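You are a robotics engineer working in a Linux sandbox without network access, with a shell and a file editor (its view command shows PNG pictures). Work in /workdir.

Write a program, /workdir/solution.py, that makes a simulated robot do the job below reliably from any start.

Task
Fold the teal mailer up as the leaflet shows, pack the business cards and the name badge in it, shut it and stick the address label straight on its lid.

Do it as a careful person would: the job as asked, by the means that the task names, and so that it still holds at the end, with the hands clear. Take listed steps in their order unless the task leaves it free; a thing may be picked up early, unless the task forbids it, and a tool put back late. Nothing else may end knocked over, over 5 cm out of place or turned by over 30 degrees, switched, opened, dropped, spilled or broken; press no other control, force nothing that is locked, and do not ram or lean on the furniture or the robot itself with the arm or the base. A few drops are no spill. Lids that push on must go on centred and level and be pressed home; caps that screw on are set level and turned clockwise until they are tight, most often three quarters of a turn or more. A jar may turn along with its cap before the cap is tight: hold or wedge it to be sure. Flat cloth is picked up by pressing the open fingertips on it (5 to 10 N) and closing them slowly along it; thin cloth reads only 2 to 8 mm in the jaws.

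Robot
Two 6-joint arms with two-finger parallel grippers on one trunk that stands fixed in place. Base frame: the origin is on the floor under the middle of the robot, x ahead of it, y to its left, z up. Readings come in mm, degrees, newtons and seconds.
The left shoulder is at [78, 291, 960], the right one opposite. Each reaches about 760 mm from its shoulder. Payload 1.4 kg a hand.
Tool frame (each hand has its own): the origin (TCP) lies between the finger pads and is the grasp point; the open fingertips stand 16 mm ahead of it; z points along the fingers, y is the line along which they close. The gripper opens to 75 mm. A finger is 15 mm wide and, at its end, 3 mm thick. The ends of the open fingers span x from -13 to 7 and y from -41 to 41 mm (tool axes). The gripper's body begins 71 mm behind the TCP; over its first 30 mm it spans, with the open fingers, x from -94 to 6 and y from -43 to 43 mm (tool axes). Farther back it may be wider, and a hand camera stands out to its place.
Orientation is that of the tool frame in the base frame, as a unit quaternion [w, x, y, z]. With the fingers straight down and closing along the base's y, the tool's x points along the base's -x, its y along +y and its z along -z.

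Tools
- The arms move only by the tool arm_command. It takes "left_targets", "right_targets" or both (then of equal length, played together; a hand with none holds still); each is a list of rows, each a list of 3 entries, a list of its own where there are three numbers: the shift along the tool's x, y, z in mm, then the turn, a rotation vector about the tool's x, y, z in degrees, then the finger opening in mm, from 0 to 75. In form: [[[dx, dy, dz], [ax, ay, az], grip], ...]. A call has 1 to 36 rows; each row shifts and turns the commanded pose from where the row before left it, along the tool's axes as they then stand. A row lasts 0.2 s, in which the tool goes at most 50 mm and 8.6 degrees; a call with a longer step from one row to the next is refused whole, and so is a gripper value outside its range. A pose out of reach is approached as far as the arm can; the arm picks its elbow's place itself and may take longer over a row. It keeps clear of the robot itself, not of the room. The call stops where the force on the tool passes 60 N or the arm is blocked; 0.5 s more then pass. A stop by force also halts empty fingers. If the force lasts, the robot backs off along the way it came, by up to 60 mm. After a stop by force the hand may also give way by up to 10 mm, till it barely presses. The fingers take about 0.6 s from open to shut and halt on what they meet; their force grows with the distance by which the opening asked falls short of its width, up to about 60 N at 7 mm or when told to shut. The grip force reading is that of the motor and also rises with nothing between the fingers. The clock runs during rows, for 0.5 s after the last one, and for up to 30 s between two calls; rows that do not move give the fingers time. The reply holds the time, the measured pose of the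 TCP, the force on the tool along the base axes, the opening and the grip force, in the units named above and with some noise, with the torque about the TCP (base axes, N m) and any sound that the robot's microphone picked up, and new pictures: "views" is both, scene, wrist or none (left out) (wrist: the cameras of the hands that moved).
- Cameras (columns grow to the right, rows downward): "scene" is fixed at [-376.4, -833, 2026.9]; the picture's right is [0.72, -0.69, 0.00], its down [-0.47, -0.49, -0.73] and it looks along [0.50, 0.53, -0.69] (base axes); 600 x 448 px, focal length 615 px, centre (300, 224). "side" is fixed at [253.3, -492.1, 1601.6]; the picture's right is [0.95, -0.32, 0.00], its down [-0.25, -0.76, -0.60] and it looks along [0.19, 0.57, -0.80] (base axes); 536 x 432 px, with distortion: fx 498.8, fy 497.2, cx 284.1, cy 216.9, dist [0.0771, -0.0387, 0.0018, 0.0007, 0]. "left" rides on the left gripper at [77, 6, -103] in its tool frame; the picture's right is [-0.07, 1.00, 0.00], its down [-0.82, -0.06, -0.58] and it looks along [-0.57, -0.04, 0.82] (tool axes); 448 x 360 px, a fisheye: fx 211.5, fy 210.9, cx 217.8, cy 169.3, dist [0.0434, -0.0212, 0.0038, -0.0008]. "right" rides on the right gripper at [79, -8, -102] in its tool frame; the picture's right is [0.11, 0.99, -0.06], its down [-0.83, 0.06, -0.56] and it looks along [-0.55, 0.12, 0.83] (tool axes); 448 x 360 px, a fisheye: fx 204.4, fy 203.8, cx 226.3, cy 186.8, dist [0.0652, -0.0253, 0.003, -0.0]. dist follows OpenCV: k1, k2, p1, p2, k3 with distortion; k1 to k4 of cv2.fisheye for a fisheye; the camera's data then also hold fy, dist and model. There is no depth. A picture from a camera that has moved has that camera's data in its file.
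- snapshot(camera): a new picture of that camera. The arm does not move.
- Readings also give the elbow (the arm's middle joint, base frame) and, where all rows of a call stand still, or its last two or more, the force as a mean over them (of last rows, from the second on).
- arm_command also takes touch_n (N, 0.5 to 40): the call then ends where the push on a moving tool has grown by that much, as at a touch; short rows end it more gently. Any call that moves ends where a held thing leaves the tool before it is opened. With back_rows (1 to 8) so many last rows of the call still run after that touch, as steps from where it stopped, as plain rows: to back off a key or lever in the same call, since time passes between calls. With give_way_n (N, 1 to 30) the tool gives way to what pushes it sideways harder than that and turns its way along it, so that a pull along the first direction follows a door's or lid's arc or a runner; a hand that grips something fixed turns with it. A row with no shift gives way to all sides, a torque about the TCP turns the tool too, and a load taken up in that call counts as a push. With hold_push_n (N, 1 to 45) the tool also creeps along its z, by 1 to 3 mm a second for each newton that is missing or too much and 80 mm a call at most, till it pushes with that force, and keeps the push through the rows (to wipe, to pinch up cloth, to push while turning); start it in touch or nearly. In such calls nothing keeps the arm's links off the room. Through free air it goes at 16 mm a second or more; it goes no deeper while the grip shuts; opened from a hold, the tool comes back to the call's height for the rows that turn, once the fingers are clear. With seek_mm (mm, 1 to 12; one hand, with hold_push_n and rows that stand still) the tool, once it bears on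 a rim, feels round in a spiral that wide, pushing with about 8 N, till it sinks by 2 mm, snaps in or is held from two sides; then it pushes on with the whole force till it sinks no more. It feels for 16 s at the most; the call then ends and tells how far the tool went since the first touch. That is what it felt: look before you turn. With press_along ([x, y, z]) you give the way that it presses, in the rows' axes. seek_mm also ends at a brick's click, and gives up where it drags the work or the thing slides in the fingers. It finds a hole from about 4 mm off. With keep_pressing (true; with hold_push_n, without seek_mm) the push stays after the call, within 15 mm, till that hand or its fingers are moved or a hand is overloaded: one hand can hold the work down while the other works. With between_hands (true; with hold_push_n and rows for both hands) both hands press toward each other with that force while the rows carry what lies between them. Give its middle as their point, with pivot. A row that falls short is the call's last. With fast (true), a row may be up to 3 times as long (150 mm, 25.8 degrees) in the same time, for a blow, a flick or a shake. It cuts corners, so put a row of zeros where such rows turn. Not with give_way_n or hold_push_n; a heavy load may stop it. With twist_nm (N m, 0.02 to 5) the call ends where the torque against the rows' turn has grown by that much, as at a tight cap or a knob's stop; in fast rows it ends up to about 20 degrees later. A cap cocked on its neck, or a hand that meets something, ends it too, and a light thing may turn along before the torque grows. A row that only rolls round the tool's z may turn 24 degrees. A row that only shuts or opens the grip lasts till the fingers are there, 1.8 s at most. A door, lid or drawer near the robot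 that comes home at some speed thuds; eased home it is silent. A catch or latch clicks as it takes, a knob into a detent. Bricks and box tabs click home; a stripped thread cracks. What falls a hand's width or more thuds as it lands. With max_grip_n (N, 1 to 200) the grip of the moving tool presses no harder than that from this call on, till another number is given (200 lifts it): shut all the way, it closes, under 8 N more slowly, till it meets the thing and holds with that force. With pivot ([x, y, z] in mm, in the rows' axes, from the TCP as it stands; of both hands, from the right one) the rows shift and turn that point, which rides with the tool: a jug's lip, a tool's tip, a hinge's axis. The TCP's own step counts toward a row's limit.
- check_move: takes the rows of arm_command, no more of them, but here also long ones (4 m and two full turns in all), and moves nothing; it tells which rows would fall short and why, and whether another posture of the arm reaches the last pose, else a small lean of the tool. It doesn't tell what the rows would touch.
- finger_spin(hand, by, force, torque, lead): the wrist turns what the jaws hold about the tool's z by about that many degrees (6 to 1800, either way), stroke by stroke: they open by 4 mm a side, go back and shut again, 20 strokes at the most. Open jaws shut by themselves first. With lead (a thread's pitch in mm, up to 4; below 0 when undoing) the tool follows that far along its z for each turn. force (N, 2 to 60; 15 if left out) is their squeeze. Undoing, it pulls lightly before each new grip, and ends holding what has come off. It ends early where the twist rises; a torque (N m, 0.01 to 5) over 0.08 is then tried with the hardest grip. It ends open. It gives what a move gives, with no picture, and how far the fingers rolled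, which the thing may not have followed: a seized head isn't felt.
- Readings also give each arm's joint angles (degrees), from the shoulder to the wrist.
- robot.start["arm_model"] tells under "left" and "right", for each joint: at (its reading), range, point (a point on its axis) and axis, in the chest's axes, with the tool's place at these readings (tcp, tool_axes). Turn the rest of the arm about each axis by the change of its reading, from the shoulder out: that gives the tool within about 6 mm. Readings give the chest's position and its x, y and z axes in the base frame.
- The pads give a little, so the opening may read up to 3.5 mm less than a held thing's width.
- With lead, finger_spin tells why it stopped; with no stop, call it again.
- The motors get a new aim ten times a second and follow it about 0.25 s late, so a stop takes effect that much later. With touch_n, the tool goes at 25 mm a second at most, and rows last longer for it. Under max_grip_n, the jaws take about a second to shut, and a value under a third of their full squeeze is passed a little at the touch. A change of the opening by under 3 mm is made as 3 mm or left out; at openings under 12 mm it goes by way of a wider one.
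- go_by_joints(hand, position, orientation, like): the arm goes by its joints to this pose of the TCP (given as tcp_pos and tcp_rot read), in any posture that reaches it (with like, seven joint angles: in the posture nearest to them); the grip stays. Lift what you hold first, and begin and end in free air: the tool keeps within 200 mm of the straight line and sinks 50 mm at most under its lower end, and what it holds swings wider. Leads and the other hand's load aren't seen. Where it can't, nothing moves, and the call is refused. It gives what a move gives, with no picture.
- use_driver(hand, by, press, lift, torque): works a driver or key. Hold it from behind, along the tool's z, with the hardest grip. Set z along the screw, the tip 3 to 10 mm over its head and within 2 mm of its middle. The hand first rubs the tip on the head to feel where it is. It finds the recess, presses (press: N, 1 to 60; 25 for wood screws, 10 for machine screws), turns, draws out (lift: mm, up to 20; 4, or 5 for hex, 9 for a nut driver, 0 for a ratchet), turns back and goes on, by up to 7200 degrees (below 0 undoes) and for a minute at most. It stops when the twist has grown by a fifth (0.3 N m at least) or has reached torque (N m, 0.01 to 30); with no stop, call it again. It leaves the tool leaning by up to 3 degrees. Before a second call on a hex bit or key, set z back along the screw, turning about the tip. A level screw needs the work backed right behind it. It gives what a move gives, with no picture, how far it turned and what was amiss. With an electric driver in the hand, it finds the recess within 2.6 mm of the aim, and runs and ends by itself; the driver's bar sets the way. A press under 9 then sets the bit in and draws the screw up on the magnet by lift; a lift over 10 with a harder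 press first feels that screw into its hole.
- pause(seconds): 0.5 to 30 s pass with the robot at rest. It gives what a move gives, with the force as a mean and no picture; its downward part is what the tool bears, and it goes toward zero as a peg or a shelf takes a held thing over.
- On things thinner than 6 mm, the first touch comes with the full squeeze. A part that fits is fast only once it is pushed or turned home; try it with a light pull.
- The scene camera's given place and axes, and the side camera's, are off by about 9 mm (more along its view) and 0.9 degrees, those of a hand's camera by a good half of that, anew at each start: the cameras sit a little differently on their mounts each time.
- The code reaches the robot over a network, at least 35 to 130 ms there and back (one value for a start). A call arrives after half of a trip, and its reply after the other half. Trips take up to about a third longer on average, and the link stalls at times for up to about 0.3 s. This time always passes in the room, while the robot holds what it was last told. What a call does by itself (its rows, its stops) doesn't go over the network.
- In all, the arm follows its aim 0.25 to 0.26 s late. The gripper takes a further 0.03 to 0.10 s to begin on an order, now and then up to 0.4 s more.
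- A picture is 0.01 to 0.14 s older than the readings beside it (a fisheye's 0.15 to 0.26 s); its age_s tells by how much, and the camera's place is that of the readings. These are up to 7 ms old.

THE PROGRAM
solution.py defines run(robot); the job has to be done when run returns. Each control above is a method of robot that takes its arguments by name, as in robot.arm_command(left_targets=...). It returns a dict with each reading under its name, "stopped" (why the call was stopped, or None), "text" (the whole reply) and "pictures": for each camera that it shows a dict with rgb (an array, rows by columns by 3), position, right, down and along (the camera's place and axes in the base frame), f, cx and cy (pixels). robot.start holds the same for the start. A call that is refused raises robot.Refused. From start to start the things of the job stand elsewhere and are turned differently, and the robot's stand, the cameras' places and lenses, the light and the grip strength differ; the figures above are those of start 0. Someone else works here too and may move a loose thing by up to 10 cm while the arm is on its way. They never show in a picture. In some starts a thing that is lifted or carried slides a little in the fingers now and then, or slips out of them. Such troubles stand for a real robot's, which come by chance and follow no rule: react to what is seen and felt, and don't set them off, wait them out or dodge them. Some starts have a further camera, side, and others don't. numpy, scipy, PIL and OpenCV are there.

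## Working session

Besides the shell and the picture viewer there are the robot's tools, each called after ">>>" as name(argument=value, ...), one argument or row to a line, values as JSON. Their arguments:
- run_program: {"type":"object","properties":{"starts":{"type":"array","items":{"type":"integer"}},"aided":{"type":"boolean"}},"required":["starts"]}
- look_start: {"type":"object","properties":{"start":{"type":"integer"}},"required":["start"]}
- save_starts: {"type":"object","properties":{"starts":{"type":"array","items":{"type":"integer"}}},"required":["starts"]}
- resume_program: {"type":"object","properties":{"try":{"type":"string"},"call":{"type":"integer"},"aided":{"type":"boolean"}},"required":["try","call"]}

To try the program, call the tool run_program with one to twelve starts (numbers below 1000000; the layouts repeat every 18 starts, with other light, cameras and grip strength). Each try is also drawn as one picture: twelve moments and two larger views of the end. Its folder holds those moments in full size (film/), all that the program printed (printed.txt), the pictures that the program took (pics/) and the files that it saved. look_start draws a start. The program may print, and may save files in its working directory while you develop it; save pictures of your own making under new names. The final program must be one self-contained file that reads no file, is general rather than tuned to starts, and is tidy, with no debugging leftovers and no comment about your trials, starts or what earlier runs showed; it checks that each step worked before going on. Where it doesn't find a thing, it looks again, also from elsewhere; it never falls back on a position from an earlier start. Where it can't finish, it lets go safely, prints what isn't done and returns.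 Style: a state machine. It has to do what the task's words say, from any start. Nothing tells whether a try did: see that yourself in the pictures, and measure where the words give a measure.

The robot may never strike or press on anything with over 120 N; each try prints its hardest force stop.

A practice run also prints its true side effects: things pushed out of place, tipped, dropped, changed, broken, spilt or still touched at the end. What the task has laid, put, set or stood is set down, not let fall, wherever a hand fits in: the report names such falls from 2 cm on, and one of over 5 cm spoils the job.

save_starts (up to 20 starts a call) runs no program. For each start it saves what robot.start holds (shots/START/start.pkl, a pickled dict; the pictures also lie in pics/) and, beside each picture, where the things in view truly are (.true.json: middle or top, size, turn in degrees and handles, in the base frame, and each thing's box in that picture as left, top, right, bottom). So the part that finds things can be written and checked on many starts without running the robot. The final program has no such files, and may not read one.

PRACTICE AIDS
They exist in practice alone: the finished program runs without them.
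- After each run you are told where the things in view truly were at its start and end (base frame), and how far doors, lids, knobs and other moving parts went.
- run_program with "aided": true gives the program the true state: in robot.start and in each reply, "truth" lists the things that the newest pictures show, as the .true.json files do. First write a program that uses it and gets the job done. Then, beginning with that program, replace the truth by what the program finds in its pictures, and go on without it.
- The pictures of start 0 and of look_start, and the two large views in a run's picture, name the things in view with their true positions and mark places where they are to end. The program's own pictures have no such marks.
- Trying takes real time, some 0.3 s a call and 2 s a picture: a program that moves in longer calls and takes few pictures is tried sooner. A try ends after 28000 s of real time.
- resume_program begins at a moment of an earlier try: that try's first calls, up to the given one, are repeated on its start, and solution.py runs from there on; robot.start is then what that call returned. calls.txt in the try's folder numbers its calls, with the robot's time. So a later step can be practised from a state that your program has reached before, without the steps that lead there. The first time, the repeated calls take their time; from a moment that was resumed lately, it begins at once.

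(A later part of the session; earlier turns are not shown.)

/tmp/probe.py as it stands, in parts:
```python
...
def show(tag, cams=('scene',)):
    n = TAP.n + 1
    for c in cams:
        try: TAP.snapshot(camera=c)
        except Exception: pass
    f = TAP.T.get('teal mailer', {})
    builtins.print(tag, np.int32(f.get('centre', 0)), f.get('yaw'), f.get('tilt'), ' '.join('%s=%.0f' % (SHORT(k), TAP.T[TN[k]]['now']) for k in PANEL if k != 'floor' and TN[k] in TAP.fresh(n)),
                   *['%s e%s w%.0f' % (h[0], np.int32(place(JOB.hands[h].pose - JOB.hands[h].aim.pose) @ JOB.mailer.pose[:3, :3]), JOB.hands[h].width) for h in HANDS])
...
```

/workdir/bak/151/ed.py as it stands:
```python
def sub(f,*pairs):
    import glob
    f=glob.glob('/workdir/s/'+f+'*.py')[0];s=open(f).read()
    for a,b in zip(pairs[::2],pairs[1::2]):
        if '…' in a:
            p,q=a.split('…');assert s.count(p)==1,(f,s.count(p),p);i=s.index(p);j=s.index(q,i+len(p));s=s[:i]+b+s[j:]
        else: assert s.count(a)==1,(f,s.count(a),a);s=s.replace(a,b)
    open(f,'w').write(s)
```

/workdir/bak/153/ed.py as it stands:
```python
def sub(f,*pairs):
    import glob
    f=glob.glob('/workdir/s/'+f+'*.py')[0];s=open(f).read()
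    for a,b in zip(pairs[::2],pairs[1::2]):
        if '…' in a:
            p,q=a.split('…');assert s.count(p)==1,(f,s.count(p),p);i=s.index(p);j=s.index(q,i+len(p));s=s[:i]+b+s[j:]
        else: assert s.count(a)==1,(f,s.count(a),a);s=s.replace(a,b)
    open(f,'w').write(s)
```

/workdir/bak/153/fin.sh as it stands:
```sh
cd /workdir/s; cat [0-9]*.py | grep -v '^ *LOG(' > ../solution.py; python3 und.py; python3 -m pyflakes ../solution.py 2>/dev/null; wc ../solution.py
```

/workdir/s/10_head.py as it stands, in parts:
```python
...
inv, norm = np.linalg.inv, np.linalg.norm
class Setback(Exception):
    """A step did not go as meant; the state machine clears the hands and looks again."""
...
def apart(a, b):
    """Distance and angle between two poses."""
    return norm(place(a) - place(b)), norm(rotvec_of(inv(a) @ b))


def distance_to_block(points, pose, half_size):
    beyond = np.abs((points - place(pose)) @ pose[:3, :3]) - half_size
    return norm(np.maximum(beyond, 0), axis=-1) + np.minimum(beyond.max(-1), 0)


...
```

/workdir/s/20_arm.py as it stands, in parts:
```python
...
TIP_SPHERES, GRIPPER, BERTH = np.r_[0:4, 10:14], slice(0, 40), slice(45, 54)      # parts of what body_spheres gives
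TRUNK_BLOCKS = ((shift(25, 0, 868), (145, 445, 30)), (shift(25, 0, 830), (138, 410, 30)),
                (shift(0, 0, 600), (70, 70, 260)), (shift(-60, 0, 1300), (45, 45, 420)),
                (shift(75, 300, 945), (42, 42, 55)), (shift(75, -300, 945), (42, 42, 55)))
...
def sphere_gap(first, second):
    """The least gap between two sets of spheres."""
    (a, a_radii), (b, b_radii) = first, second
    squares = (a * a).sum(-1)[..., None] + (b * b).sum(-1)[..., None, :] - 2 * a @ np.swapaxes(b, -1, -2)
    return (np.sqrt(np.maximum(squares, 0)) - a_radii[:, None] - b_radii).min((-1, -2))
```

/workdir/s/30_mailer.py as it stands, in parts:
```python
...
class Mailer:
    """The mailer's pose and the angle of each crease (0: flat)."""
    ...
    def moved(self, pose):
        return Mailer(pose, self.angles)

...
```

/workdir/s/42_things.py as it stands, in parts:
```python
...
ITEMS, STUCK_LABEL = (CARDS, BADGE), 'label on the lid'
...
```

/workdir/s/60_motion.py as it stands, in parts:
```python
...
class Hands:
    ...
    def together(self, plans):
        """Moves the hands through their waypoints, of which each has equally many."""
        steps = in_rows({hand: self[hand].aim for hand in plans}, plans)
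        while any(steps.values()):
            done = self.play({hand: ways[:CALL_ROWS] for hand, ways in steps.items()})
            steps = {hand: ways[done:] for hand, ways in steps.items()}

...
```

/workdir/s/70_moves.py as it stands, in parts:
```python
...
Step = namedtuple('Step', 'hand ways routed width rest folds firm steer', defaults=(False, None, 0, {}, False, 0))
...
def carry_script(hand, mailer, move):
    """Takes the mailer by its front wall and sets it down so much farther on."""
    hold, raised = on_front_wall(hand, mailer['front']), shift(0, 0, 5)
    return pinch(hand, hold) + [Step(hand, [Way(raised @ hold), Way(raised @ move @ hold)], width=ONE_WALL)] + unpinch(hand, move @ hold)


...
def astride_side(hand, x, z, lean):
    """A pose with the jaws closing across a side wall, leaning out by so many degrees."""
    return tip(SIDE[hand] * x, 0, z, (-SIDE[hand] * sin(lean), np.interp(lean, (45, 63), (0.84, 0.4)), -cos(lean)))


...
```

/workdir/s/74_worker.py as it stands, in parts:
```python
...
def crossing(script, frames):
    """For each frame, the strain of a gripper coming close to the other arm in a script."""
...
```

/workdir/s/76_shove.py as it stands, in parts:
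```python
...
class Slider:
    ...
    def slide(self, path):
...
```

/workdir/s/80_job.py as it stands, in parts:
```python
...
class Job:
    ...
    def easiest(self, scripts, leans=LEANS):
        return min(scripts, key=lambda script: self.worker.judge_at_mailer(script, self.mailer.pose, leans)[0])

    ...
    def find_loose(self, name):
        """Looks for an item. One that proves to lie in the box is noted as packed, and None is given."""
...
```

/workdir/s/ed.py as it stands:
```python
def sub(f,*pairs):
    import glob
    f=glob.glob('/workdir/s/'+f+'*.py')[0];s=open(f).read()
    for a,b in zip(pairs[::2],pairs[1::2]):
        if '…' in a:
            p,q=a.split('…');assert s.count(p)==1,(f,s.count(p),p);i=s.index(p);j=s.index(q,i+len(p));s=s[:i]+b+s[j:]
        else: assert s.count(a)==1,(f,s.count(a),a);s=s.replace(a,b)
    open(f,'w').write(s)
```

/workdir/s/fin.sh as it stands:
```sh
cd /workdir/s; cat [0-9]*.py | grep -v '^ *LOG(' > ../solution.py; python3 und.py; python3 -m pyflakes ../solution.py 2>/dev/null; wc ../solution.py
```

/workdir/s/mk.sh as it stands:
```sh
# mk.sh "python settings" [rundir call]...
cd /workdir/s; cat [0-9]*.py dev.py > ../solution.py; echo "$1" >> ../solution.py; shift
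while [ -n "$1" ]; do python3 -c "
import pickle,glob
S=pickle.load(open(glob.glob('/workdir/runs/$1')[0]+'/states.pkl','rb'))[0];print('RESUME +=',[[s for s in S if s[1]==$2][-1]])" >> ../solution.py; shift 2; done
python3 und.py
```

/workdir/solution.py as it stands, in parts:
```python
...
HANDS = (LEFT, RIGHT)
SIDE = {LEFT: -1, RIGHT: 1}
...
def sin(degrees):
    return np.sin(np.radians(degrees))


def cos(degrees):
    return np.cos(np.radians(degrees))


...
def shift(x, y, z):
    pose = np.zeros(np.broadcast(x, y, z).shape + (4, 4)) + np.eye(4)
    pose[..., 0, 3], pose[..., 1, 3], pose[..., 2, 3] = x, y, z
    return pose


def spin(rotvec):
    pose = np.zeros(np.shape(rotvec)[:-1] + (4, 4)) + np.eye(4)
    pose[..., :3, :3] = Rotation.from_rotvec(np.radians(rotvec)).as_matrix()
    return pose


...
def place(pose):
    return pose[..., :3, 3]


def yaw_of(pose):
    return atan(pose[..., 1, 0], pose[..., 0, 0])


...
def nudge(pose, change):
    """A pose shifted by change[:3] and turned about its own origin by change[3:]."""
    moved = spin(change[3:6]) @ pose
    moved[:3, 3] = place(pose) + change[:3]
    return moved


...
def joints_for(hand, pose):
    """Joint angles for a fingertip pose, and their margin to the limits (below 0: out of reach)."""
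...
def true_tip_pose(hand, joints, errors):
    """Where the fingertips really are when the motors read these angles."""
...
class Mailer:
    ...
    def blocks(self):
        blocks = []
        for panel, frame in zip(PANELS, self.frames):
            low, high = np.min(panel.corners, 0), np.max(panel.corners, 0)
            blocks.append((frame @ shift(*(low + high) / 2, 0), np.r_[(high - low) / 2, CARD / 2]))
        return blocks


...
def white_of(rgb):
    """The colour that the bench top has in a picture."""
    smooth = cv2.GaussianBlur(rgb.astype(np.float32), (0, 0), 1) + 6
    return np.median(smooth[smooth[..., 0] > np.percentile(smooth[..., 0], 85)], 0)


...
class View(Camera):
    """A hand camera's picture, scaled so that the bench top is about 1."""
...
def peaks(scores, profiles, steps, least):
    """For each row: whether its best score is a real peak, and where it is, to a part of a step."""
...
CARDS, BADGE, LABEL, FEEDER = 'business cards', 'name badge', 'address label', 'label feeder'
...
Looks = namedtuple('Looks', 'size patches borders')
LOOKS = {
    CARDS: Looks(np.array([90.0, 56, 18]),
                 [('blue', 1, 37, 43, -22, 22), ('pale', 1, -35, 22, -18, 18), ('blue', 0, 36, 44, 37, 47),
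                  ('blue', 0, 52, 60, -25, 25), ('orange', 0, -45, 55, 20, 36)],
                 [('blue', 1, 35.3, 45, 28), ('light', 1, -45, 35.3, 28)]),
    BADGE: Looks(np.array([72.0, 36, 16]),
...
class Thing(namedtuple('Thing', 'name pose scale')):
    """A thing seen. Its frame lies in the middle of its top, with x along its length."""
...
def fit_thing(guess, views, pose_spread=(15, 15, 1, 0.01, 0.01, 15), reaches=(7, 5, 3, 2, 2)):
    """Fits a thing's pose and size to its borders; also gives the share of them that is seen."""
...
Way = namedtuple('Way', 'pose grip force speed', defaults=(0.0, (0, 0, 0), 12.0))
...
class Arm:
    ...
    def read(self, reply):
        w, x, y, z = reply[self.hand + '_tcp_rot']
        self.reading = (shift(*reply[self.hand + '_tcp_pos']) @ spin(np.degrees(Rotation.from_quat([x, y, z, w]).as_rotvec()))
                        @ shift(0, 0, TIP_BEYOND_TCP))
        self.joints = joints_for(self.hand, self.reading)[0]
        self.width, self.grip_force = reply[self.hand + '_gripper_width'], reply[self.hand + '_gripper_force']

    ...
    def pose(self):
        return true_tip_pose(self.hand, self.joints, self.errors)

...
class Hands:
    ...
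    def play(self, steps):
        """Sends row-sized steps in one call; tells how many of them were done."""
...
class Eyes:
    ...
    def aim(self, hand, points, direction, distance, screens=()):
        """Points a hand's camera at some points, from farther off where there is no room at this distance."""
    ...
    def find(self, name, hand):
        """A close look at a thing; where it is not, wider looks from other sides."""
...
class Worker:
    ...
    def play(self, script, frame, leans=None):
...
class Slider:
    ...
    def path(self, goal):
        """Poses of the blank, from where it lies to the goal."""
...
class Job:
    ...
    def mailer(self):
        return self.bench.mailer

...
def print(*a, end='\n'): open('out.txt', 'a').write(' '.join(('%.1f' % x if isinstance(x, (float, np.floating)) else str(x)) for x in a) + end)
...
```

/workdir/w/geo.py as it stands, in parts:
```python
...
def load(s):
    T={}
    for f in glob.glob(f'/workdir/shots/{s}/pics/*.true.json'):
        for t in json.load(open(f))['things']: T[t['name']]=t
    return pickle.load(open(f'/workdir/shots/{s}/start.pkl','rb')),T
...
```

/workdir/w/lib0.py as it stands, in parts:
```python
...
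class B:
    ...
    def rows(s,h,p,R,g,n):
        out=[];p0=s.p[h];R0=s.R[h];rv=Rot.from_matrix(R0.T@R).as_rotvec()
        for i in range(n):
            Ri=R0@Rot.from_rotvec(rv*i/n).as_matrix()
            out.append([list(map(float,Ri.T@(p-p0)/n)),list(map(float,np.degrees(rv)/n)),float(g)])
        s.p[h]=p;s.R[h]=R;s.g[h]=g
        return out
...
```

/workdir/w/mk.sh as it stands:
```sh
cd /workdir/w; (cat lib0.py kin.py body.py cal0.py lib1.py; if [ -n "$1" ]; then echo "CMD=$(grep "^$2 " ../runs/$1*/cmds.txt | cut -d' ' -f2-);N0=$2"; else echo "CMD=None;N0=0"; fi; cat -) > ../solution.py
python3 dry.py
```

```bash
cd /workdir && cp solution.py /tmp/probe_solution.py && cp bak/153/solution_final.py solution.py && cat > /tmp/t.py <<'E'
import sys,glob,pickle,re; sys.path.insert(0,'/workdir')
from solution import *
R=[]
for f in sorted(glob.glob('runs/1[45][0-9]_*/log.pkl')):
    d=f[5:-8]
    if int(d[:3])>152: continue
    L=open(f'runs/{d}/out.txt').read().split('\n'); log={x[0]:x for x in pickle.load(open(f,'rb'))}
    tracks=pickle.load(open(f'runs/{d}/states.pkl','rb'))[1]
    for n,(_,name,kw,r,j) in log.items():
        if name!='arm_command' or not j: continue
        h='left' if 'left_targets' in kw else 'right'; rows=kw[h+'_targets']
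        if rows[-1][2]==25 and any(x[2] in (38,48,50) for x in rows):
            w,x,y,z=r[h+'_tcp_rot']; P=shift(*r[h+'_tcp_pos'])@spin(np.degrees(Rotation.from_quat([x,y,z,w]).as_rotvec()))@shift(0,0,16); P=true_tip_pose(h,joints_for(h,P)[0],j[h][4])
            t=[t for t in tracks if t[0][0]>n]
            p=[t for t in tracks if t[0][0]<n]
            if not t or not p: continue
            m=Mailer(*t[0][2]); T=p[-1][3] and Mailer(*p[-1][3])
            R.append((place(P-j[h][2])[Z]>15,d[4:],h[0],round(m[h+' front ear']),round(m[h+' back ear']),round(m['front']),round(m['back']),T and (round(T[h+' front ear']),round(T[h+' back ear']))))
for x in R:
    if x[0]: print(x)
ok=[x for x in R if not x[0]]
print(len(ok)); print('front ear',sorted(x[3] for x in ok)); print('back ear',sorted(x[4] for x in ok))
E
python3 /tmp/t.py; sed -n '/^def ears_script/,/^def astride/p' s/70_moves.py; grep -n "ear" s/30_mailer.py | cut -c1-200; ls runs/159_start275/pics | head -20 | tr '\n' ' '
```

```text
(np.True_, 'start262', 'l', 100, 87, 90, 90, None)
(np.True_, 'start272', 'l', 97, 91, 90, 90, None)
(np.True_, 'start274', 'r', 89, 101, 101, 88, None)
(np.True_, 'start275', 'r', 95, 90, 65, 84, None)
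(np.True_, 'start280', 'l', 96, 91, 90, 90, None)
54
front ear [84, 84, 84, 85, 85, 85, 86, 86, 86, 86, 87, 87, 87, 87, 87, 87, 87, 87, 88, 88, 88, 88, 89, 89, 89, 90, 90, 91, 92, 93, 93, 93, 93, 93, 94, 94, 94, 94, 95, 95, 95, 95, 96, 96, 97, 98, 99, 100, 100, 100, 100, 100, 101, 101]
back ear [85, 85, 86, 87, 87, 87, 87, 87, 88, 88, 88, 88, 88, 88, 88, 89, 90, 90, 90, 91, 91, 91, 91, 91, 91, 91, 91, 91, 92, 92, 92, 93, 93, 93, 93, 93, 93, 94, 94, 94, 94, 95, 95, 95, 95, 96, 97, 97, 97, 97, 100, 101, 101, 102]
def ears_script(hand, mailer, peaks):
    other = OTHER[hand]
    wall, upright = on_front_wall(other, mailer['front']), on_front_wall(other, 88)
    steps = pinch(other, wall) + [Step(other, [Way(upright, force=down(5))])]
    for end, peak in peaks.items():
        steps += ear_steps(hand, end, mailer[f'{hand} {end} ear'], peak)
    return steps + unpinch(other, wall)


def astride_side(hand, x, z, lean):
25:    ear = np.array([(98.4, 57.5), (146.7, 57.5), (146.7, 95.5), (122, 109.5), (98.4, 111.3)])
29:                ('front ear', 'front', ear * [1, -1]), ('back ear', 'back', ear), ('wing', 'lid', wing),
79:    return {'front': 90, 'back': 90, f'{side} front ear': 90, f'{side} back ear': 90,
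349_scene.json 349_scene.png 350_side.json 350_side.png 351_right.json 351_right.png 352_left.json 352_left.png 354_scene.json 354_scene.png 355_side.json 355_side.png 356_right.json 356_right.png 357_left.json 357_left.png 359_scene.json 359_scene.png 360_side.json 360_side.png 
```

```bash
cd /workdir && cat > /tmp/t2.py <<'E'
import sys,glob,pickle,re,zlib,io; sys.path.insert(0,'/workdir')
from solution import *
import solution
class U(pickle.Unpickler):
    def persistent_load(s,n): return getattr(solution,n,None)
R={'front':[], 'back':[]}
for f in sorted(glob.glob('runs/1[45][0-9]_*/states.pkl')):
    if int(f[5:8])>152: continue
    S=pickle.load(open(f,'rb'))[0]; seq={}
    for t,n,st,b in S:
        if st not in ('fold_ears',): continue
        try: j=U(io.BytesIO(zlib.decompress(b))).load()
        except Exception as e: continue
        for k,v in j.peaks.items():
            if 'ear' in k and (k not in seq or seq[k][-1][0]!=round(v)): seq.setdefault(k,[]).append((round(v),round(j.mailer[k])))
    for k,v in seq.items(): R[k.split()[1]].append(v)
for e in R:
    print(e,'first',sorted(v[0][1] for v in R[e])); print([v for v in R[e] if len(v)>1])
E
python3 /tmp/t2.py; sed -n '/^def ear_steps/,/^def ears_script/p' s/70_moves.py
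cat > /tmp/x1.py <<'E'
def experiment(hand, other):
    H = JOB.hands; F = JOB.mailer.pose; s = SIDE[hand]
    def outer_tip_at(x, z, lean, opening):
        return Way(astride_side(hand, x - opening / 2 * cos(lean), z + opening / 2 * sin(lean), lean), opening)
    def fork(lean, opening, z, inward, downward):
        return [outer_tip_at(102, z, lean, opening)._replace(force=(-s * inward, 0, -downward), speed=8)] * 3
    for k in range(2):
        JOB.worker.play([Step(hand, [outer_tip_at(104, 66, 10, 50), outer_tip_at(128, 60, 45, 50), outer_tip_at(130, 38, 50, 50)])], F)
        show('off', ('scene', hand))
        for f in (fork(50, 50, 45, 0.5, 0), fork(25, 50, 45, 0.5, 0.8), fork(5, 48, 40, 0.3, 1.3), fork(0, 38, 28, 0.3, 1.3) + fork(0, 25, 29, 0, 0.6)):
            JOB.worker.play([Step(hand, f)], F); show(k, ('scene', hand))
        if place(H[hand].pose - H[hand].aim.pose)[Z] < 15: break
E
python3 /tmp/probe.py /tmp/x1.py 152_start275 300 152_start280 384
```

```text
front first [76, 82, 84, 84, 85, 85, 85, 86, 86, 86, 86, 87, 87, 87, 87, 87, 87, 87, 87, 87, 87, 87, 87, 88, 88, 88, 88, 89, 89, 90, 90, 91, 92, 92, 93, 93, 93, 93, 94, 94, 94, 94, 94, 94, 94, 95, 95, 95, 96, 96, 98, 98, 100, 100]
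[[(144, 76), (162, 100)], [(144, 87), (162, 100)], [(144, 94), (162, 101)], [(144, 82), (162, 94)]]
back first [-25, -23, -22, -20, -20, 76, 82, 83, 84, 85, 87, 87, 87, 87, 88, 88, 88, 88, 89, 89, 89, 90, 90, 90, 91, 91, 91, 91, 91, 91, 91, 92, 92, 92, 93, 93, 93, 93, 94, 94, 94, 94, 94, 95, 95, 95, 95, 96, 97, 97, 97, 97, 100, 101]
[[(154, 83), (162, 84)], [(154, 76), (162, 88)], [(154, 84), (162, 85)], [(154, 82), (162, 86)]]
def ear_steps(hand, end, start, peak):
    """A fingertip sweeps an ear round its crease, low down where the card is stiffest."""
    s, k = SIDE[hand], {'front': -1, 'back': 1}[end]

    def at(angle, out=0.0, above=0.0):
        inward, backward, roll, z = (np.interp(angle, EAR_SWEEP[end][:, 0], column) for column in EAR_SWEEP[end].T[1:])
        radius = np.interp(angle, (100, 132), (38, 42))
        return Way(tip(s * (98.4 + radius * cos(angle) + out), k * (HALF_DEPTH - radius * sin(angle)), z + above, (-s * inward, backward, -1))
                   @ turn(Z, s * roll), speed=10)

    first = start - 36
    return [Step(hand, [at(first, 60, 22), at(first, 35)] + [at(a) for a in np.linspace(first, peak, 8)], True, rest=SET_TIME),
            Step(hand, [at(a) for a in np.linspace(peak, 55, 4)] + [at(55, 60, 22)], folds={f'{hand} {end} ear': 90})]


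def ears_script(hand, mailer, peaks):
```

>>> resume_program(
  try="152_start275",
  call=300,
  aided=true,
)

```text
start 275: the program ran to its end; ended at 734 s after 30 calls; force stops 0; side effects: post box front is still touched; post box right inner is still touched; picture: runs/161_start275/film.png
truly, at the start (base frame, mm): teal mailer middle [428.0, 38.0, 754.0], turned -95.0 degrees; business cards middle [471.0, -292.0, 762.0], turned 172.0 degrees; teal mailer inside top [432.0, 38.0, 755.0], turned -95.0 degrees; name badge middle [328.0, -326.0, 761.0], turned 157.0 degrees; address label middle [622.0, 307.0, 828.0], turned -91.0 degrees; teal mailer left front ear middle [358.0, 168.0, 754.0], turned to -0.0 degrees (shut 90.0, open 0.0); teal mailer right front ear middle [334.0, -76.0, 754.0], turned to -0.0 degrees (shut 90.0, open 0.0); teal mailer front wall middle [345.0, 46.0, 754.0], turned to 0.0 degrees (shut 90.0, open 0.0); teal mailer right inner wall middle [410.0, -153.0, 754.0], turned to 0.0 degrees (shut 90.0, open 0.0); teal mailer right wall top middle [413.0, -122.0, 754.0], turned to 0.0 degrees (shut 90.0, open 0.0); teal mailer right outer wall middle [416.0, -91.0, 754.0], turned to 0.0 degrees (shut 90.0, open 0.0); teal mailer left outer wall middle [440.0, 168.0, 754.0], turned to 0.0 degrees (shut 90.0, open 0.0); teal mailer left wall top middle [443.0, 199.0, 754.0], turned to 0.0 degrees (shut 90.0, open 0.0); teal mailer left inner wall middle [446.0, 229.0, 754.0], turned to 0.0 degrees (shut 90.0, open 0.0); teal mailer right back ear middle [498.0, -92.0, 754.0], turned to 0.0 degrees (shut 90.0, open 0.0); teal mailer left back ear middle [522.0, 152.0, 754.0], turned to 0.0 degrees (shut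 90.0, open 0.0)
truly, at the end (base frame, mm): teal mailer middle [448.0, 9.0, 754.0], turned -87.0 degrees; business cards middle [471.0, -292.0, 762.0], turned 172.0 degrees; teal mailer inside top [452.0, 10.0, 755.0], turned -87.0 degrees; name badge middle [328.0, -326.0, 761.0], turned 157.0 degrees; address label middle [622.0, 307.0, 828.0], turned -91.0 degrees; teal mailer right inner wall middle [453.0, -94.0, 810.0], turned to 4.3 degrees (shut 90.0, open 0.0); teal mailer left front ear middle [409.0, 109.0, 783.0], turned to 83.2 degrees (shut 90.0, open 0.0); teal mailer right front ear middle [420.0, -87.0, 783.0], turned to 99.6 degrees (shut 90.0, open 0.0); teal mailer right wall top middle [455.0, -124.0, 801.0], turned to 106.9 degrees (shut 90.0, open 0.0); teal mailer right outer wall middle [454.0, -109.0, 777.0], turned to 53.1 degrees (shut 90.0, open 0.0); teal mailer right back ear middle [486.0, -83.0, 783.0], turned to 99.9 degrees (shut 90.0, open 0.0); teal mailer front wall middle [391.0, 6.0, 783.0], turned to 86.4 degrees (shut 90.0, open 0.0); teal mailer right lid wing middle [506.0, -102.0, 867.0], turned to 0.5 degrees (shut 90.0, open 0.0); teal mailer left outer wall middle [441.0, 139.0, 754.0], turned to 0.6 degrees (shut 90.0, open 0.0); teal mailer left back ear middle [475.0, 109.0, 783.0], turned to 90.7 degrees (shut 90.0, open 0.0); teal mailer lid middle [500.0, 12.0, 865.0], turned to 11.0 degrees (shut 90.0, open 0.0)
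truly, parts that move: teal mailer left front ear turns from 90 (shut) to 0 (open) degrees: -0 at the start, -0 to 83.2 on the way, 83.2 at the end; teal mailer right front ear turns from 90 (shut) to 0 (open) degrees: -0 at the start, -0 to 107.9 on the way, 99.6 at the end; teal mailer front wall turns from 90 (shut) to 0 (open) degrees: 0 at the start, 0 to 87.4 on the way, 86.4 at the end; teal mailer right inner wall turns from 90 (shut) to 0 (open) degrees: 0 at the start, 0 to 8.9 on the way, 4.3 at the end; teal mailer right wall top turns from 90 (shut) to 0 (open) degrees: 0 at the start, 0 to 112.3 on the way, 106.9 at the end; teal mailer right outer wall turns from 90 (shut) to 0 (open) degrees: 0 at the start, 0 to 90.8 on the way, 53.1 at the end; teal mailer left outer wall turns from 90 (shut) to 0 (open) degrees: 0 at the start, 0 to 0.8 on the way, 0.6 at the end; teal mailer left wall top turns from 90 (shut) to 0 (open) degrees: 0 at the start, 0 to 1.2 on the way, 1.2 at the end
off [442   8 754] -87.0 0 fr=87 lfe=83 lbe=91 lo=1 lt=1 rfe=89 rbe=89 rw=0 ro=53 rt=74 ri=3 l e[-4  6 -2] w1 r e[ 0  7 14] w50
0 [444  10 754] -86.0 0 fr=87 lfe=83 lbe=91 lo=1 lt=1 rfe=89 rbe=89 rw=0 ro=89 rt=48 ri=2 l e[-4  6 -2] w1 r e[-6  8 19] w50
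0 [444  10 754] -86.0 0 fr=87 LID=11 lfe=83 lbe=91 lo=1 rfe=90 rbe=90 rw=0 ro=90 rt=62 ri=2 l e[-4  6 -2] w1 r e[-10   8  20] w50
0 [445  10 754] -86.0 0 fr=87 LID=11 lfe=83 lbe=91 lo=1 rfe=92 rbe=91 rw=0 ro=90 rt=79 ri=4 l e[-5  8 -2] w1 r e[-10  10  23] w47
0 [449  10 754] -86.0 0 fr=86 LID=11 lfe=83 lbe=91 lo=1 rfe=89 rbe=89 rw=0 ro=90 rt=94 ri=4 l e[-4 10 -2] w1 r e[-15  28  33] w25
off [447   8 754] -87.0 0 fr=87 lfe=83 lbe=91 lo=1 lt=1 rfe=89 rbe=86 rw=0 ro=39 rt=112 ri=4 l e[-4  9 -2] w1 r e[1 6 9] w50
1 [447   9 754] -87.0 0 fr=86 lfe=83 lbe=91 lo=1 lt=1 rfe=108 rbe=108 rw=0 ro=54 rt=107 ri=4 l e[-4  9 -2] w1 r e[ 2 13 14] w50
1 [447   9 754] -87.0 0 fr=86 LID=11 lfe=83 lbe=91 lo=1 rfe=106 rbe=106 rw=0 ro=55 rt=106 ri=4 l e[-4  9 -2] w1 r e[-1 13 15] w50
1 [447   9 754] -87.0 0 fr=86 LID=11 lfe=83 lbe=91 lo=1 rfe=104 rbe=104 rw=0 ro=55 rt=106 ri=4 l e[-4  9 -2] w1 r e[-1 15 18] w47
1 [448   9 754] -87.0 0 fr=86 LID=11 lfe=83 lbe=91 lo=1 rfe=100 rbe=100 rw=0 ro=53 rt=107 ri=4 l e[-4 10 -2] w1 r e[-7 21 31] w25
```

>>> resume_program(
  try="152_start280",
  call=384,
  aided=true,
)

```text
start 280: the program ran to its end; ended at 974 s after 15 calls; force stops 0; side effects: post box front is still touched; picture: runs/162_start280/film.png
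truly, at the start (base frame, mm): teal mailer middle [409.0, 124.0, 760.0], turned -37.0 degrees; business cards middle [565.0, -170.0, 769.0], turned 87.0 degrees; teal mailer inside top [411.0, 127.0, 761.0], turned -37.0 degrees; name badge middle [459.0, -226.0, 767.0], turned -128.0 degrees; address label middle [327.0, 411.0, 835.0], turned -78.0 degrees; teal mailer left outer wall middle [305.0, 201.0, 760.0], turned to 0.0 degrees (shut 90.0, open 0.0); teal mailer left wall top middle [279.0, 220.0, 760.0], turned to 0.0 degrees (shut 90.0, open 0.0); teal mailer left back ear middle [360.0, 263.0, 760.0], turned to 0.0 degrees (shut 90.0, open 0.0); teal mailer left inner wall middle [255.0, 238.0, 760.0], turned to 0.0 degrees (shut 90.0, open 0.0); teal mailer left front ear middle [262.0, 130.0, 760.0], turned to -0.0 degrees (shut 90.0, open 0.0); teal mailer back wall middle [459.0, 191.0, 760.0], turned to -0.0 degrees (shut 90.0, open 0.0); teal mailer left lid wing middle [418.0, 327.0, 760.0], turned to 0.0 degrees (shut 90.0, open 0.0); teal mailer front wall middle [359.0, 56.0, 760.0], turned to 0.0 degrees (shut 90.0, open 0.0); teal mailer lid middle [508.0, 258.0, 760.0], turned to -0.0 degrees (shut 90.0, open 0.0); label feeder middle [370.0, 421.0, 797.0], turned -78.0 degrees; teal mailer right front ear middle [458.0, -16.0, 760.0], turned to -0.0 degrees (shut 90.0, open 0.0)
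truly, at the end (base frame, mm): teal mailer middle [400.0, -53.0, 760.0], turned -99.0 degrees; business cards middle [567.0, -279.0, 769.0], turned 3.0 degrees; teal mailer inside top [404.0, -54.0, 761.0], turned -99.0 degrees; name badge middle [459.0, -226.0, 767.0], turned -128.0 degrees; address label middle [327.0, 411.0, 835.0], turned -78.0 degrees; teal mailer front wall middle [345.0, -44.0, 789.0], turned to 88.4 degrees (shut 90.0, open 0.0); teal mailer right inner wall middle [384.0, -148.0, 789.0], turned to 83.7 degrees (shut 90.0, open 0.0); teal mailer right wall top middle [384.0, -151.0, 818.0], turned to 95.6 degrees (shut 90.0, open 0.0); teal mailer right outer wall middle [383.0, -153.0, 790.0], turned to 89.5 degrees (shut 90.0, open 0.0); teal mailer left wall top middle [422.0, 83.0, 807.0], turned to 45.7 degrees (shut 90.0, open 0.0); teal mailer left inner wall middle [421.0, 75.0, 837.0], turned to 10.6 degrees (shut 90.0, open 0.0); teal mailer left outer wall middle [419.0, 65.0, 783.0], turned to 50.0 degrees (shut 90.0, open 0.0); teal mailer left front ear middle [385.0, 49.0, 788.0], turned to 90.1 degrees (shut 90.0, open 0.0); teal mailer back wall middle [455.0, -62.0, 789.0], turned to 87.4 degrees (shut 90.0, open 0.0); teal mailer right lid wing middle [440.0, -176.0, 874.0], turned to 0.2 degrees (shut 90.0, open 0.0); teal mailer lid middle [459.0, -63.0, 872.0], turned to 0.2 degrees (shut 90.0, open 0.0)
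truly, parts that move: teal mailer left outer wall turns from 90 (shut) to 0 (open) degrees: 0 at the start, 0 to 90.7 on the way, 50 at the end; teal mailer left wall top turns from 90 (shut) to 0 (open) degrees: 0 at the start, 0 to 86.1 on the way, 45.7 at the end; teal mailer left back ear turns from 90 (shut) to 0 (open) degrees: 0 at the start, 0 to 98.5 on the way, 98.5 at the end; teal mailer left inner wall turns from 90 (shut) to 0 (open) degrees: 0 at the start, 0 to 10.6 on the way, 10.6 at the end; teal mailer left front ear turns from 90 (shut) to 0 (open) degrees: -0 at the start, -0 to 103.1 on the way, 90.1 at the end; teal mailer back wall turns from 90 (shut) to 0 (open) degrees: -0 at the start, -0 to 87.4 on the way, 87.4 at the end; teal mailer left lid wing turns from 90 (shut) to 0 (open) degrees: 0 at the start, 0 to 0.2 on the way, 0.2 at the end; teal mailer front wall turns from 90 (shut) to 0 (open) degrees: 0 at the start, 0 to 88.4 on the way, 88.4 at the end
off [400 -53 760] -99.0 0 fr=88 ba=87 LID=0 lfe=90 lo=50 lt=46 li=11 rbe=90 rw=0 ro=90 rt=96 ri=84 l e[1 0 0] w50 r e[ 2  2 -1] w2
0 [400 -53 760] -99.0 0 fr=88 ba=87 LID=0 lfe=90 lo=50 lt=46 li=11 rw=0 ro=90 rt=96 ri=84 l e[1 0 2] w50 r e[ 2  2 -1] w2
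0 [400 -53 760] -99.0 0 fr=88 ba=87 LID=0 lfe=90 lo=50 lt=46 li=11 rw=0 ro=90 rt=96 ri=84 l e[ 0 -4 -2] w50 r e[ 2  2 -1] w2
0 [400 -53 760] -99.0 0 fr=88 ba=87 LID=0 lfe=90 lo=50 lt=46 li=11 rw=0 ro=90 rt=96 ri=84 l e[-1 -5 -5] w47 r e[ 2  2 -1] w2
0 [400 -53 760] -99.0 0 fr=88 ba=87 LID=0 lfe=90 lo=50 lt=46 li=11 rw=0 ro=90 rt=96 ri=84 l e[ 0 -2 -1] w25 r e[ 2  2 -1] w2
```

```bash
cd /workdir && cp bak/153/solution_final.py solution.py && diff -q s/70_moves.py bak/153/70_moves.py; diff -q s/80_job.py bak/153/80_job.py; cat > /tmp/t3.py <<'E'
import sys,glob,pickle; sys.path.insert(0,'/workdir')
from solution import *
Zs=[]
for f in sorted(glob.glob('runs/1[45][0-9]_*/log.pkl')):
    if int(f[5:8])>152: continue
    prev=False
    for n,name,kw,r,j in pickle.load(open(f,'rb')):
        both=name=='arm_command' and 'left_targets' in kw and 'right_targets' in kw
        if both and not prev and j and n<330:
            for h in HANDS:
                w,x,y,z=r[h+'_tcp_rot']; P=shift(*r[h+'_tcp_pos'])@spin(np.degrees(Rotation.from_quat([x,y,z,w]).as_rotvec()))@shift(0,0,16); P=true_tip_pose(h,joints_for(h,P)[0],j[h][4])
                Zs.append((round(float(place(P-j[h][2])[Z]),1),f[5:-8],n))
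        prev=both
Zs.sort(); print(len(Zs),np.percentile([z[0] for z in Zs],[0,50,90,99]),Zs[-5:])
E
python3 /tmp/t3.py; grep -n "LOOKS\|spot(\|spot_thing\|Thing(" s/[0-9]*.py | grep -v "^s/42" | cut -c1-210; sed -n '/def settle_items/,/def fold_wings/p' s/80_job.py
```

```text
98 [0.    1.4   2.43  2.903] [(2.7, '151_start270', 215), (2.7, '151_start270', 242), (2.9, '151_start274', 184), (2.9, '151_start283', 168), (3.0, '151_start283', 196)]
s/65_eyes.py:82:            top = bench.height + LOOKS[FEEDER if name == LABEL else name].size[Z]
s/65_eyes.py:83:            if not (self.spot(name, left[:wide] + right[:wide], top) or self.spot(name, left + right, top, SURE / 2)):
s/65_eyes.py:114:        if thing.name == LABEL and place(thing.pose)[Z] > self.bench.height + LOOKS[FEEDER].size[Z] - 7:
s/65_eyes.py:117:            self.bench.things[FEEDER] = Thing(FEEDER, thing.pose @ shift(FEEDER_BEHIND_LABEL, 0, 0), 1.0)
s/65_eyes.py:121:    def spot(self, name, views, top, least=SURE):
s/65_eyes.py:123:        score, thing = max((spot_thing(name, view, top) for view in views), key=lambda find: find[0])
s/65_eyes.py:134:                thing = self.spot(name, [self.hands.look(hand)], top)
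s/80_job.py:504:        self.eyes.note(Thing(STUCK_LABEL, self.mailer.pose @ seat, 1.0))
    def settle_items(self):
        """Slides an item that lies where the flap comes down to the back, and has it looked at anew."""
        for name, item in self.bench.packed.items():
            front, back = np.sort(item.corners()[:, Y])[[0, -1]]
            if front + HALF_DEPTH < FLAP_ROOM and self.visits['settle_items'] < 5:
                hand = RIGHT if place(item.pose)[X] > 0 else LEFT
                self.work_on_mailer([snug_script(hand, item, HALF_DEPTH - back)], leans=SLIGHT_LEANS)
                self.eyes.watch()
                self.eyes.note(self.bench.packed.pop(name)._replace(pose=self.mailer.pose @ seat_in_mailer(item)))
                return 'pack'
        return 'fold_wings'

    def fold_wings(self):
```

```bash
cd /workdir/s && cat > /tmp/e.py <<'E'
import sys; sys.path.insert(0,'/workdir/s')
from ed import sub
sub('70_', "'hand ways routed width rest folds firm steer', defaults=(False, None, 0, {}, False, 0))",
    "'hand ways routed width rest folds firm steer lag', defaults=(False, None, 0, {}, False, 0, np.inf))",
    'hand may add to keep to every waypoint."""', 'hand may add to keep to every waypoint. lag: the most by which it may miss the last waypoint."""',
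    "+ fork(0, 25, 29, 0, 0.6), folds=", "+ fork(0, 25, 29, 0, 0.6), lag=24,\n             folds=")
sub('74_', '''def crossing(script, frames):
    """For each frame, the strain of a gripper coming close to the other arm in a script."""
    latest, gaps = {}, np.inf
''', '''def crossing(script, frames):
    """For each frame, the strain of a gripper coming close to the other arm in a script, or of a push leading it into the trunk."""
    latest, gaps, from_trunk = {}, np.inf, np.inf
''', '''                gaps = np.minimum(gaps, sphere_gap(gripper, berth))
    return 2 * np.clip(10 - gaps, 0, 10)
''', '''                gaps = np.minimum(gaps, sphere_gap(gripper, berth))
            for block in TRUNK_BLOCKS if norm(way.force) > 0 else ():
                from_trunk = np.minimum(from_trunk, (distance_to_block(centres, *block) - radii)[..., GRIPPER].min(-1))
    return 2 * np.clip(10 - gaps, 0, 10) + 3 * np.clip(14 - from_trunk, 0, 10)
''', '''            if step.rest:
                self.hands.wait''', '''            if apart(self.hands[step.hand].pose, self.hands[step.hand].aim.pose)[0] > step.lag:
                raise Setback(f'something holds the {step.hand} hand back')
            if step.rest:
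                self.hands.wait''')
sub('76_', '''    def slide(self, path):
''', '''    def slide(self, path):
        """Makes one stroke along the path; gives False, and makes none, if a fingertip comes down on something else."""
''', '''        urge = {hand: np.zeros(3) for hand in HANDS}
''', '''        if max(place(hands[hand].pose - tracks[hand][0])[Z] for hand in HANDS) > 8:
            hands.together({hand: [Way(hands[hand].pose), Way(shift(0, 0, 45) @ hands[hand].pose)] for hand in HANDS})
            return False
        urge = {hand: np.zeros(3) for hand in HANDS}
''', '''        self.bench.mailer = self.bench.mailer.moved(path[k - 1])
''', '''        self.bench.mailer = self.bench.mailer.moved(path[k - 1])
        return True
''')
sub('80_', '''            self.slider.slide(path)
''', '''            if not self.slider.slide(path):
                print('lay_out_blank: something lies where a fingertip came down')
                for name in ITEMS:
                    self.find_loose(name)
''', '''        here = self.mailer.pose
        script = self.easiest([carry_script(hand, self.mailer, inv(here) @ site) for hand in HANDS])
''', '''        """A side wall that stands half rolled juts into its own hand's way to the front wall, so the other hand carries."""
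        here = self.mailer.pose
        unhindered = [hand for hand in HANDS if hand in self.locked or self.mailer[f'{hand} outer'] < 25]
        script = self.easiest([carry_script(hand, self.mailer, inv(here) @ site) for hand in unhindered or HANDS])
''')
E
python3 /tmp/e.py && cat > /tmp/x1.py <<'E'
def experiment(hand, other):
    show('stuck', ('scene',))
E
python3 /tmp/probe.py /tmp/x1.py 152_start275 300
```

```text
(no output)
```

>>> resume_program(
  try="152_start275",
  call=2,
)

```text
start 275: the program ran to its end; ended at 6 s after 1 calls; force stops 0; side effects: none; picture: runs/163_start275/film.png
truly, at the start (base frame, mm): teal mailer middle [428.0, 38.0, 754.0], turned -95.0 degrees; business cards middle [471.0, -292.0, 762.0], turned 172.0 degrees; teal mailer inside top [432.0, 38.0, 755.0], turned -95.0 degrees; name badge middle [328.0, -326.0, 761.0], turned 157.0 degrees; address label middle [622.0, 307.0, 828.0], turned -91.0 degrees; teal mailer left front ear middle [358.0, 168.0, 754.0], turned to -0.0 degrees (shut 90.0, open 0.0); teal mailer right front ear middle [334.0, -76.0, 754.0], turned to -0.0 degrees (shut 90.0, open 0.0); teal mailer front wall middle [345.0, 46.0, 754.0], turned to 0.0 degrees (shut 90.0, open 0.0); teal mailer right inner wall middle [410.0, -153.0, 754.0], turned to 0.0 degrees (shut 90.0, open 0.0); teal mailer right wall top middle [413.0, -122.0, 754.0], turned to 0.0 degrees (shut 90.0, open 0.0); teal mailer right outer wall middle [416.0, -91.0, 754.0], turned to 0.0 degrees (shut 90.0, open 0.0); teal mailer left outer wall middle [440.0, 168.0, 754.0], turned to 0.0 degrees (shut 90.0, open 0.0); teal mailer left wall top middle [443.0, 199.0, 754.0], turned to 0.0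 degrees (shut 90.0, open 0.0); teal mailer left inner wall middle [446.0, 229.0, 754.0], turned to 0.0 degrees (shut 90.0, open 0.0); teal mailer right back ear middle [498.0, -92.0, 754.0], turned to 0.0 degrees (shut 90.0, open 0.0); teal mailer left back ear middle [522.0, 152.0, 754.0], turned to 0.0 degrees (shut 90.0, open 0.0)
truly, at the end (base frame, mm): teal mailer middle [428.0, 38.0, 754.0], turned -95.0 degrees; business cards middle [471.0, -292.0, 762.0], turned 172.0 degrees; teal mailer inside top [432.0, 38.0, 755.0], turned -95.0 degrees; name badge middle [328.0, -326.0, 761.0], turned 157.0 degrees; address label middle [622.0, 307.0, 828.0], turned -91.0 degrees; name slat middle [329.0, -491.0, 770.0], turned -100.0 degrees; name slat middle [366.0, -498.0, 770.0], turned -100.0 degrees; name slat middle [403.0, -504.0, 770.0], turned -100.0 degrees; slat holder middle [421.0, -507.0, 760.0], turned -100.0 degrees; name slat middle [440.0, -510.0, 770.0], turned -100.0 degrees; name slat middle [476.0, -517.0, 770.0], turned -100.0 degrees; teal mailer left inner wall middle [446.0, 229.0, 754.0], turned to 0.0 degrees (shut 90.0, open 0.0); teal mailer left front ear middle [358.0, 168.0, 754.0], turned to -0.0 degrees (shut 90.0, open 0.0); teal mailer left wall top middle [443.0, 199.0, 754.0], turned to 0.0 degrees (shut 90.0, open 0.0); name slat middle [513.0, -523.0, 770.0], turned -100.0 degrees; teal mailer right inner wall middle [410.0, -153.0, 754.0], turned to 0.0 degrees (shut 90.0, open 0.0)
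truly, parts that move: teal mailer left front ear turns from 90 (shut) to 0 (open) degrees: -0 at the start, -0 to -0 on the way, -0 at the end; teal mailer right front ear turns from 90 (shut) to 0 (open) degrees: -0 at the start, -0 to -0 on the way, -0 at the end; teal mailer front wall turns from 90 (shut) to 0 (open) degrees: 0 at the start, 0 to 0 on the way, 0 at the end; teal mailer right inner wall turns from 90 (shut) to 0 (open) degrees: 0 at the start, 0 to 0 on the way, 0 at the end; teal mailer right wall top turns from 90 (shut) to 0 (open) degrees: 0 at the start, 0 to 0 on the way, 0 at the end; teal mailer right outer wall turns from 90 (shut) to 0 (open) degrees: 0 at the start, 0 to 0 on the way, 0 at the end; teal mailer left outer wall turns from 90 (shut) to 0 (open) degrees: 0 at the start, 0 to 0 on the way, 0 at the end; teal mailer left wall top turns from 90 (shut) to 0 (open) degrees: 0 at the start, 0 to 0 on the way, 0 at the end
stuck 0 None None  l e[-321  -76  230] w75 r e[ 288 -131  236] w75
```

```bash
cd /workdir/s && cat > /tmp/e.py <<'E'
import sys; sys.path.insert(0,'/workdir/s')
from ed import sub
sub('42_', '''    FEEDER: Looks(np.array([118.0, 120, 75.5]), [], [])}
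''', '''    FEEDER: Looks(np.array([118.0, 120, 75.5]), [], [])}
BADGE_ON_EDGE = Looks(np.array([72.0, 16, 36]),
                      [('orange', 1, -30, 30, -4, 4), ('orange', 0, -30, 30, 40, 50), ('orange', 0, 60, 68, -12, 12)],
                      [('orange', 1, -36, 36, 8)])
''', '''class Thing(namedtuple('Thing', 'name pose scale')):''', '''class Thing(namedtuple('Thing', 'name pose scale on_edge', defaults=(False,))):''',
'''    def size(self):
        return LOOKS[self.name].size *''', '''    def looks(self):
        return BADGE_ON_EDGE if self.on_edge else LOOKS[self.name]

    @property
    def size(self):
        return self.looks.size *''',
'def likeness(name, view', 'def likeness(looks, view',
'for tint, *_ in LOOKS[name].patches}', 'for tint, *_ in looks.patches}',
'*area in LOOKS[name].patches for', '*area in looks.patches for',
'for tint, *_ in LOOKS[name].borders}', 'for tint, *_ in guess.looks.borders}',
'zip(views, tints), LOOKS[name].borders)', 'zip(views, tints), guess.looks.borders)',
'thing = Thing(name, nudge(guess.pose, state), guess.scale + state[6])', 'thing = guess._replace(pose=nudge(guess.pose, state), scale=guess.scale + state[6])',
'def spot_thing(name, view, height):', 'def spot_thing(name, view, height, on_edge=False):',
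'''    tint, _, *area = LOOKS[name].patches[0]
''', '''    sought = Thing(name, None, 1.0, on_edge)
    tint, _, *area = sought.looks.patches[0]
''', 'likeness(name, view, poses), []', 'likeness(sought.looks, view, poses), []',
'fit_thing(Thing(name, poses[best], 1.0), [view])', 'fit_thing(sought._replace(pose=poses[best]), [view])',
'likeness(name, view, thing.pose[None]', 'likeness(thing.looks, view, thing.pose[None]')
sub('65_', '''        """Searches pictures for a thing whose top lies at this height, and notes it."""
        score, thing = max((spot_thing(name, view, top) for view in views), key=lambda find: find[0])
''', '''        """Searches pictures for a thing whose top is at this height when it lies flat, and notes it."""
        score, thing = max((spot_thing(name, view, top) for view in views), key=lambda find: find[0])
        if name == BADGE and score <= least:
            top, least = top + BADGE_ON_EDGE.size[Z] - LOOKS[BADGE].size[Z], SURE_OF_PLAIN
            score, thing = max((spot_thing(name, view, top, True) for view in views), key=lambda find: find[0])
''', '''        top, screens = place(self.bench.things[name].pose)[Z], self.bench.mailer.blocks() if name in ITEMS else ()
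''', '''        top = place(self.bench.things[name].pose)[Z] - self.bench.things[name].size[Z] + LOOKS[name].size[Z]
        screens = self.bench.mailer.blocks() if name in ITEMS else ()
''', '''really seen
''', '''really seen
SURE_OF_PLAIN = 0.5                             # and of one that shows no print
''')
E
python3 /tmp/e.py && sh fin.sh && cd /workdir && cat > /tmp/t4.py <<'E'
import sys,glob,json; sys.path.insert(0,'/workdir')
from solution import *
from PIL import Image
def pic(p):
    j=json.load(open(p[:-3]+'json')); j['rgb']=np.array(Image.open(p).convert('RGB')); return j
def go(d,z,sel):
    w=white_of(pic(d+'/pics/000_right.png')['rgb']); R=[]
    for p in sorted(glob.glob(d+'/pics/*_right.png')):
        n=int(p.split('/')[-1].split('_')[0])
        if not sel(n): continue
        v=View(pic(p),w); v.pose=v.told_pose
        s,t=spot_thing(BADGE,v,z+36,True); R.append((n,round(s,2),*np.int32(place(t.pose)[:2]).tolist(),int(yaw_of(t.pose))%180,round(t.scale,2),int(place(v.pose)[Z])))
    return R
if len(sys.argv)<2:
    for r in go('runs/154_start720001',753,lambda n:310<n<355 or 550<n<640): print('%d %.2f %d,%d/%d s%.2f z%d |'%r,end=' ')
else:
    R=go(sys.argv[1],750,lambda n:n>92 and n%2==0); R.sort(key=lambda r:-r[1]); print(sys.argv[1][-6:],len(R),*['%d %.2f %d,%d/%d s%.2f z%d |'%r for r in R[:3]])
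E
python3 /tmp/t4.py; echo; ls -d runs/154_start72000[3579] runs/154_start72001* | xargs -P4 -n1 python3 /tmp/t4.py
```

```text
  2694  16620 141205 ../solution.py
312 0.68 454,-229/63 s0.98 z972 | 314 0.03 456,-236/62 s0.99 z1074 | 316 0.91 462,-224/63 s1.04 z1070 | 318 1.00 471,-221/61 s1.04 z1119 | 321 1.00 471,-211/62 s1.05 z1086 | 324 0.68 493,-227/60 s1.01 z1093 | 328 0.16 448,-240/61 s0.98 z971 | 330 0.19 465,-223/63 s0.97 z1079 | 332 0.95 460,-211/64 s1.02 z929 | 335 0.50 444,-233/62 s1.02 z1122 | 337 1.00 461,-215/62 s1.03 z1042 | 340 1.00 495,-223/60 s1.02 z1089 | 344 1.00 451,-228/63 s1.00 z969 | 346 0.16 461,-225/63 s1.02 z1062 | 348 1.00 471,-213/63 s1.04 z1033 | 351 1.00 449,-223/62 s1.00 z1084 | 353 0.14 454,-220/62 s1.02 z1094 | 551 0.00 226,-243/16 s1.00 z1000 | 554 1.00 477,-223/77 s1.02 z971 | 556 1.00 475,-224/77 s1.01 z1069 | 558 1.00 483,-216/77 s1.00 z1072 | 560 0.75 471,-223/77 s1.00 z1117 | 563 1.00 498,-210/76 s1.04 z1091 | 566 0.68 517,-227/75 s1.01 z1073 | 570 1.00 478,-224/77 s1.02 z974 | 572 1.00 486,-222/77 s1.03 z1066 | 574 0.91 462,-233/77 s0.97 z1036 | 577 0.44 501,-581/91 s1.01 z1079 | 580 0.91 499,-204/77 s1.05 z1049 | 583 0.75 516,-223/76 s1.02 z1078 | 587 0.48 512,-617/89 s1.02 z972 | 589 1.00 482,-225/78 s1.02 z1072 | 591 1.00 468,-218/76 s1.00 z1022 | 593 1.00 479,-219/77 s1.02 z1111 | 595 0.03 449,-277/71 s1.00 z956 | 599 0.68 511,-225/76 s1.00 z1069 | 604 0.32 473,-232/77 s1.00 z972 | 606 1.00 485,-223/78 s1.02 z1080 | 608 0.19 488,-243/73 s0.98 z1082 | 610 1.00 499,-203/77 s1.05 z1039 | 612 0.91 504,-209/78 s1.03 z1011 | 615 1.00 515,-225/76 s1.02 z1079 | 626 0.68 522,-223/75 s1.02 z1086 | 629 1.00 478,-223/77 s1.02 z974 | 631 1.00 474,-224/78 s1.01 z1066 | 634 1.00 478,-218/77 s1.02 z1062 | 636 1.00 479,-218/77 s1.02 z1097 | 638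 0.12 435,-241/74 s0.99 z991 | 
720007 29 270 0.67 566,-449/93 s0.98 z1078 | 176 0.45 419,-501/94 s0.99 z981 | 96 0.44 425,-516/95 s1.00 z1080 |
720009 34 402 0.37 536,-398/100 s0.98 z1098 | 174 0.34 653,-351/99 s1.00 z1052 | 152 0.14 541,-390/95 s0.99 z1039 |
720005 37 480 0.36 324,-532/80 s0.97 z968 | 102 0.09 490,-554/78 s1.00 z1111 | 570 0.05 419,20/0 s1.00 z1064 |
720003 38 98 0.55 643,-425/101 s0.99 z1075 | 318 0.47 631,-421/103 s1.02 z1076 | 576 0.47 623,-417/104 s1.02 z974 |
720011 38 546 0.57 531,-482/90 s1.00 z1075 | 308 0.54 528,-503/89 s1.01 z1098 | 102 0.36 372,-544/90 s0.99 z1111 |
720015 37 512 0.35 400,-657/83 s1.02 z957 | 102 0.10 440,-611/79 s0.99 z1105 | 532 0.06 439,34/10 s1.00 z1053 |
720017 35 414 0.31 335,-715/77 s0.97 z963 | 416 0.19 495,-694/78 s0.99 z1067 | 422 0.17 336,-718/77 s1.03 z971 |
720013 46 264 0.85 506,-543/92 s0.99 z1081 | 106 0.49 370,-573/89 s0.98 z1110 | 650 0.43 363,-592/91 s0.98 z1094 |
```

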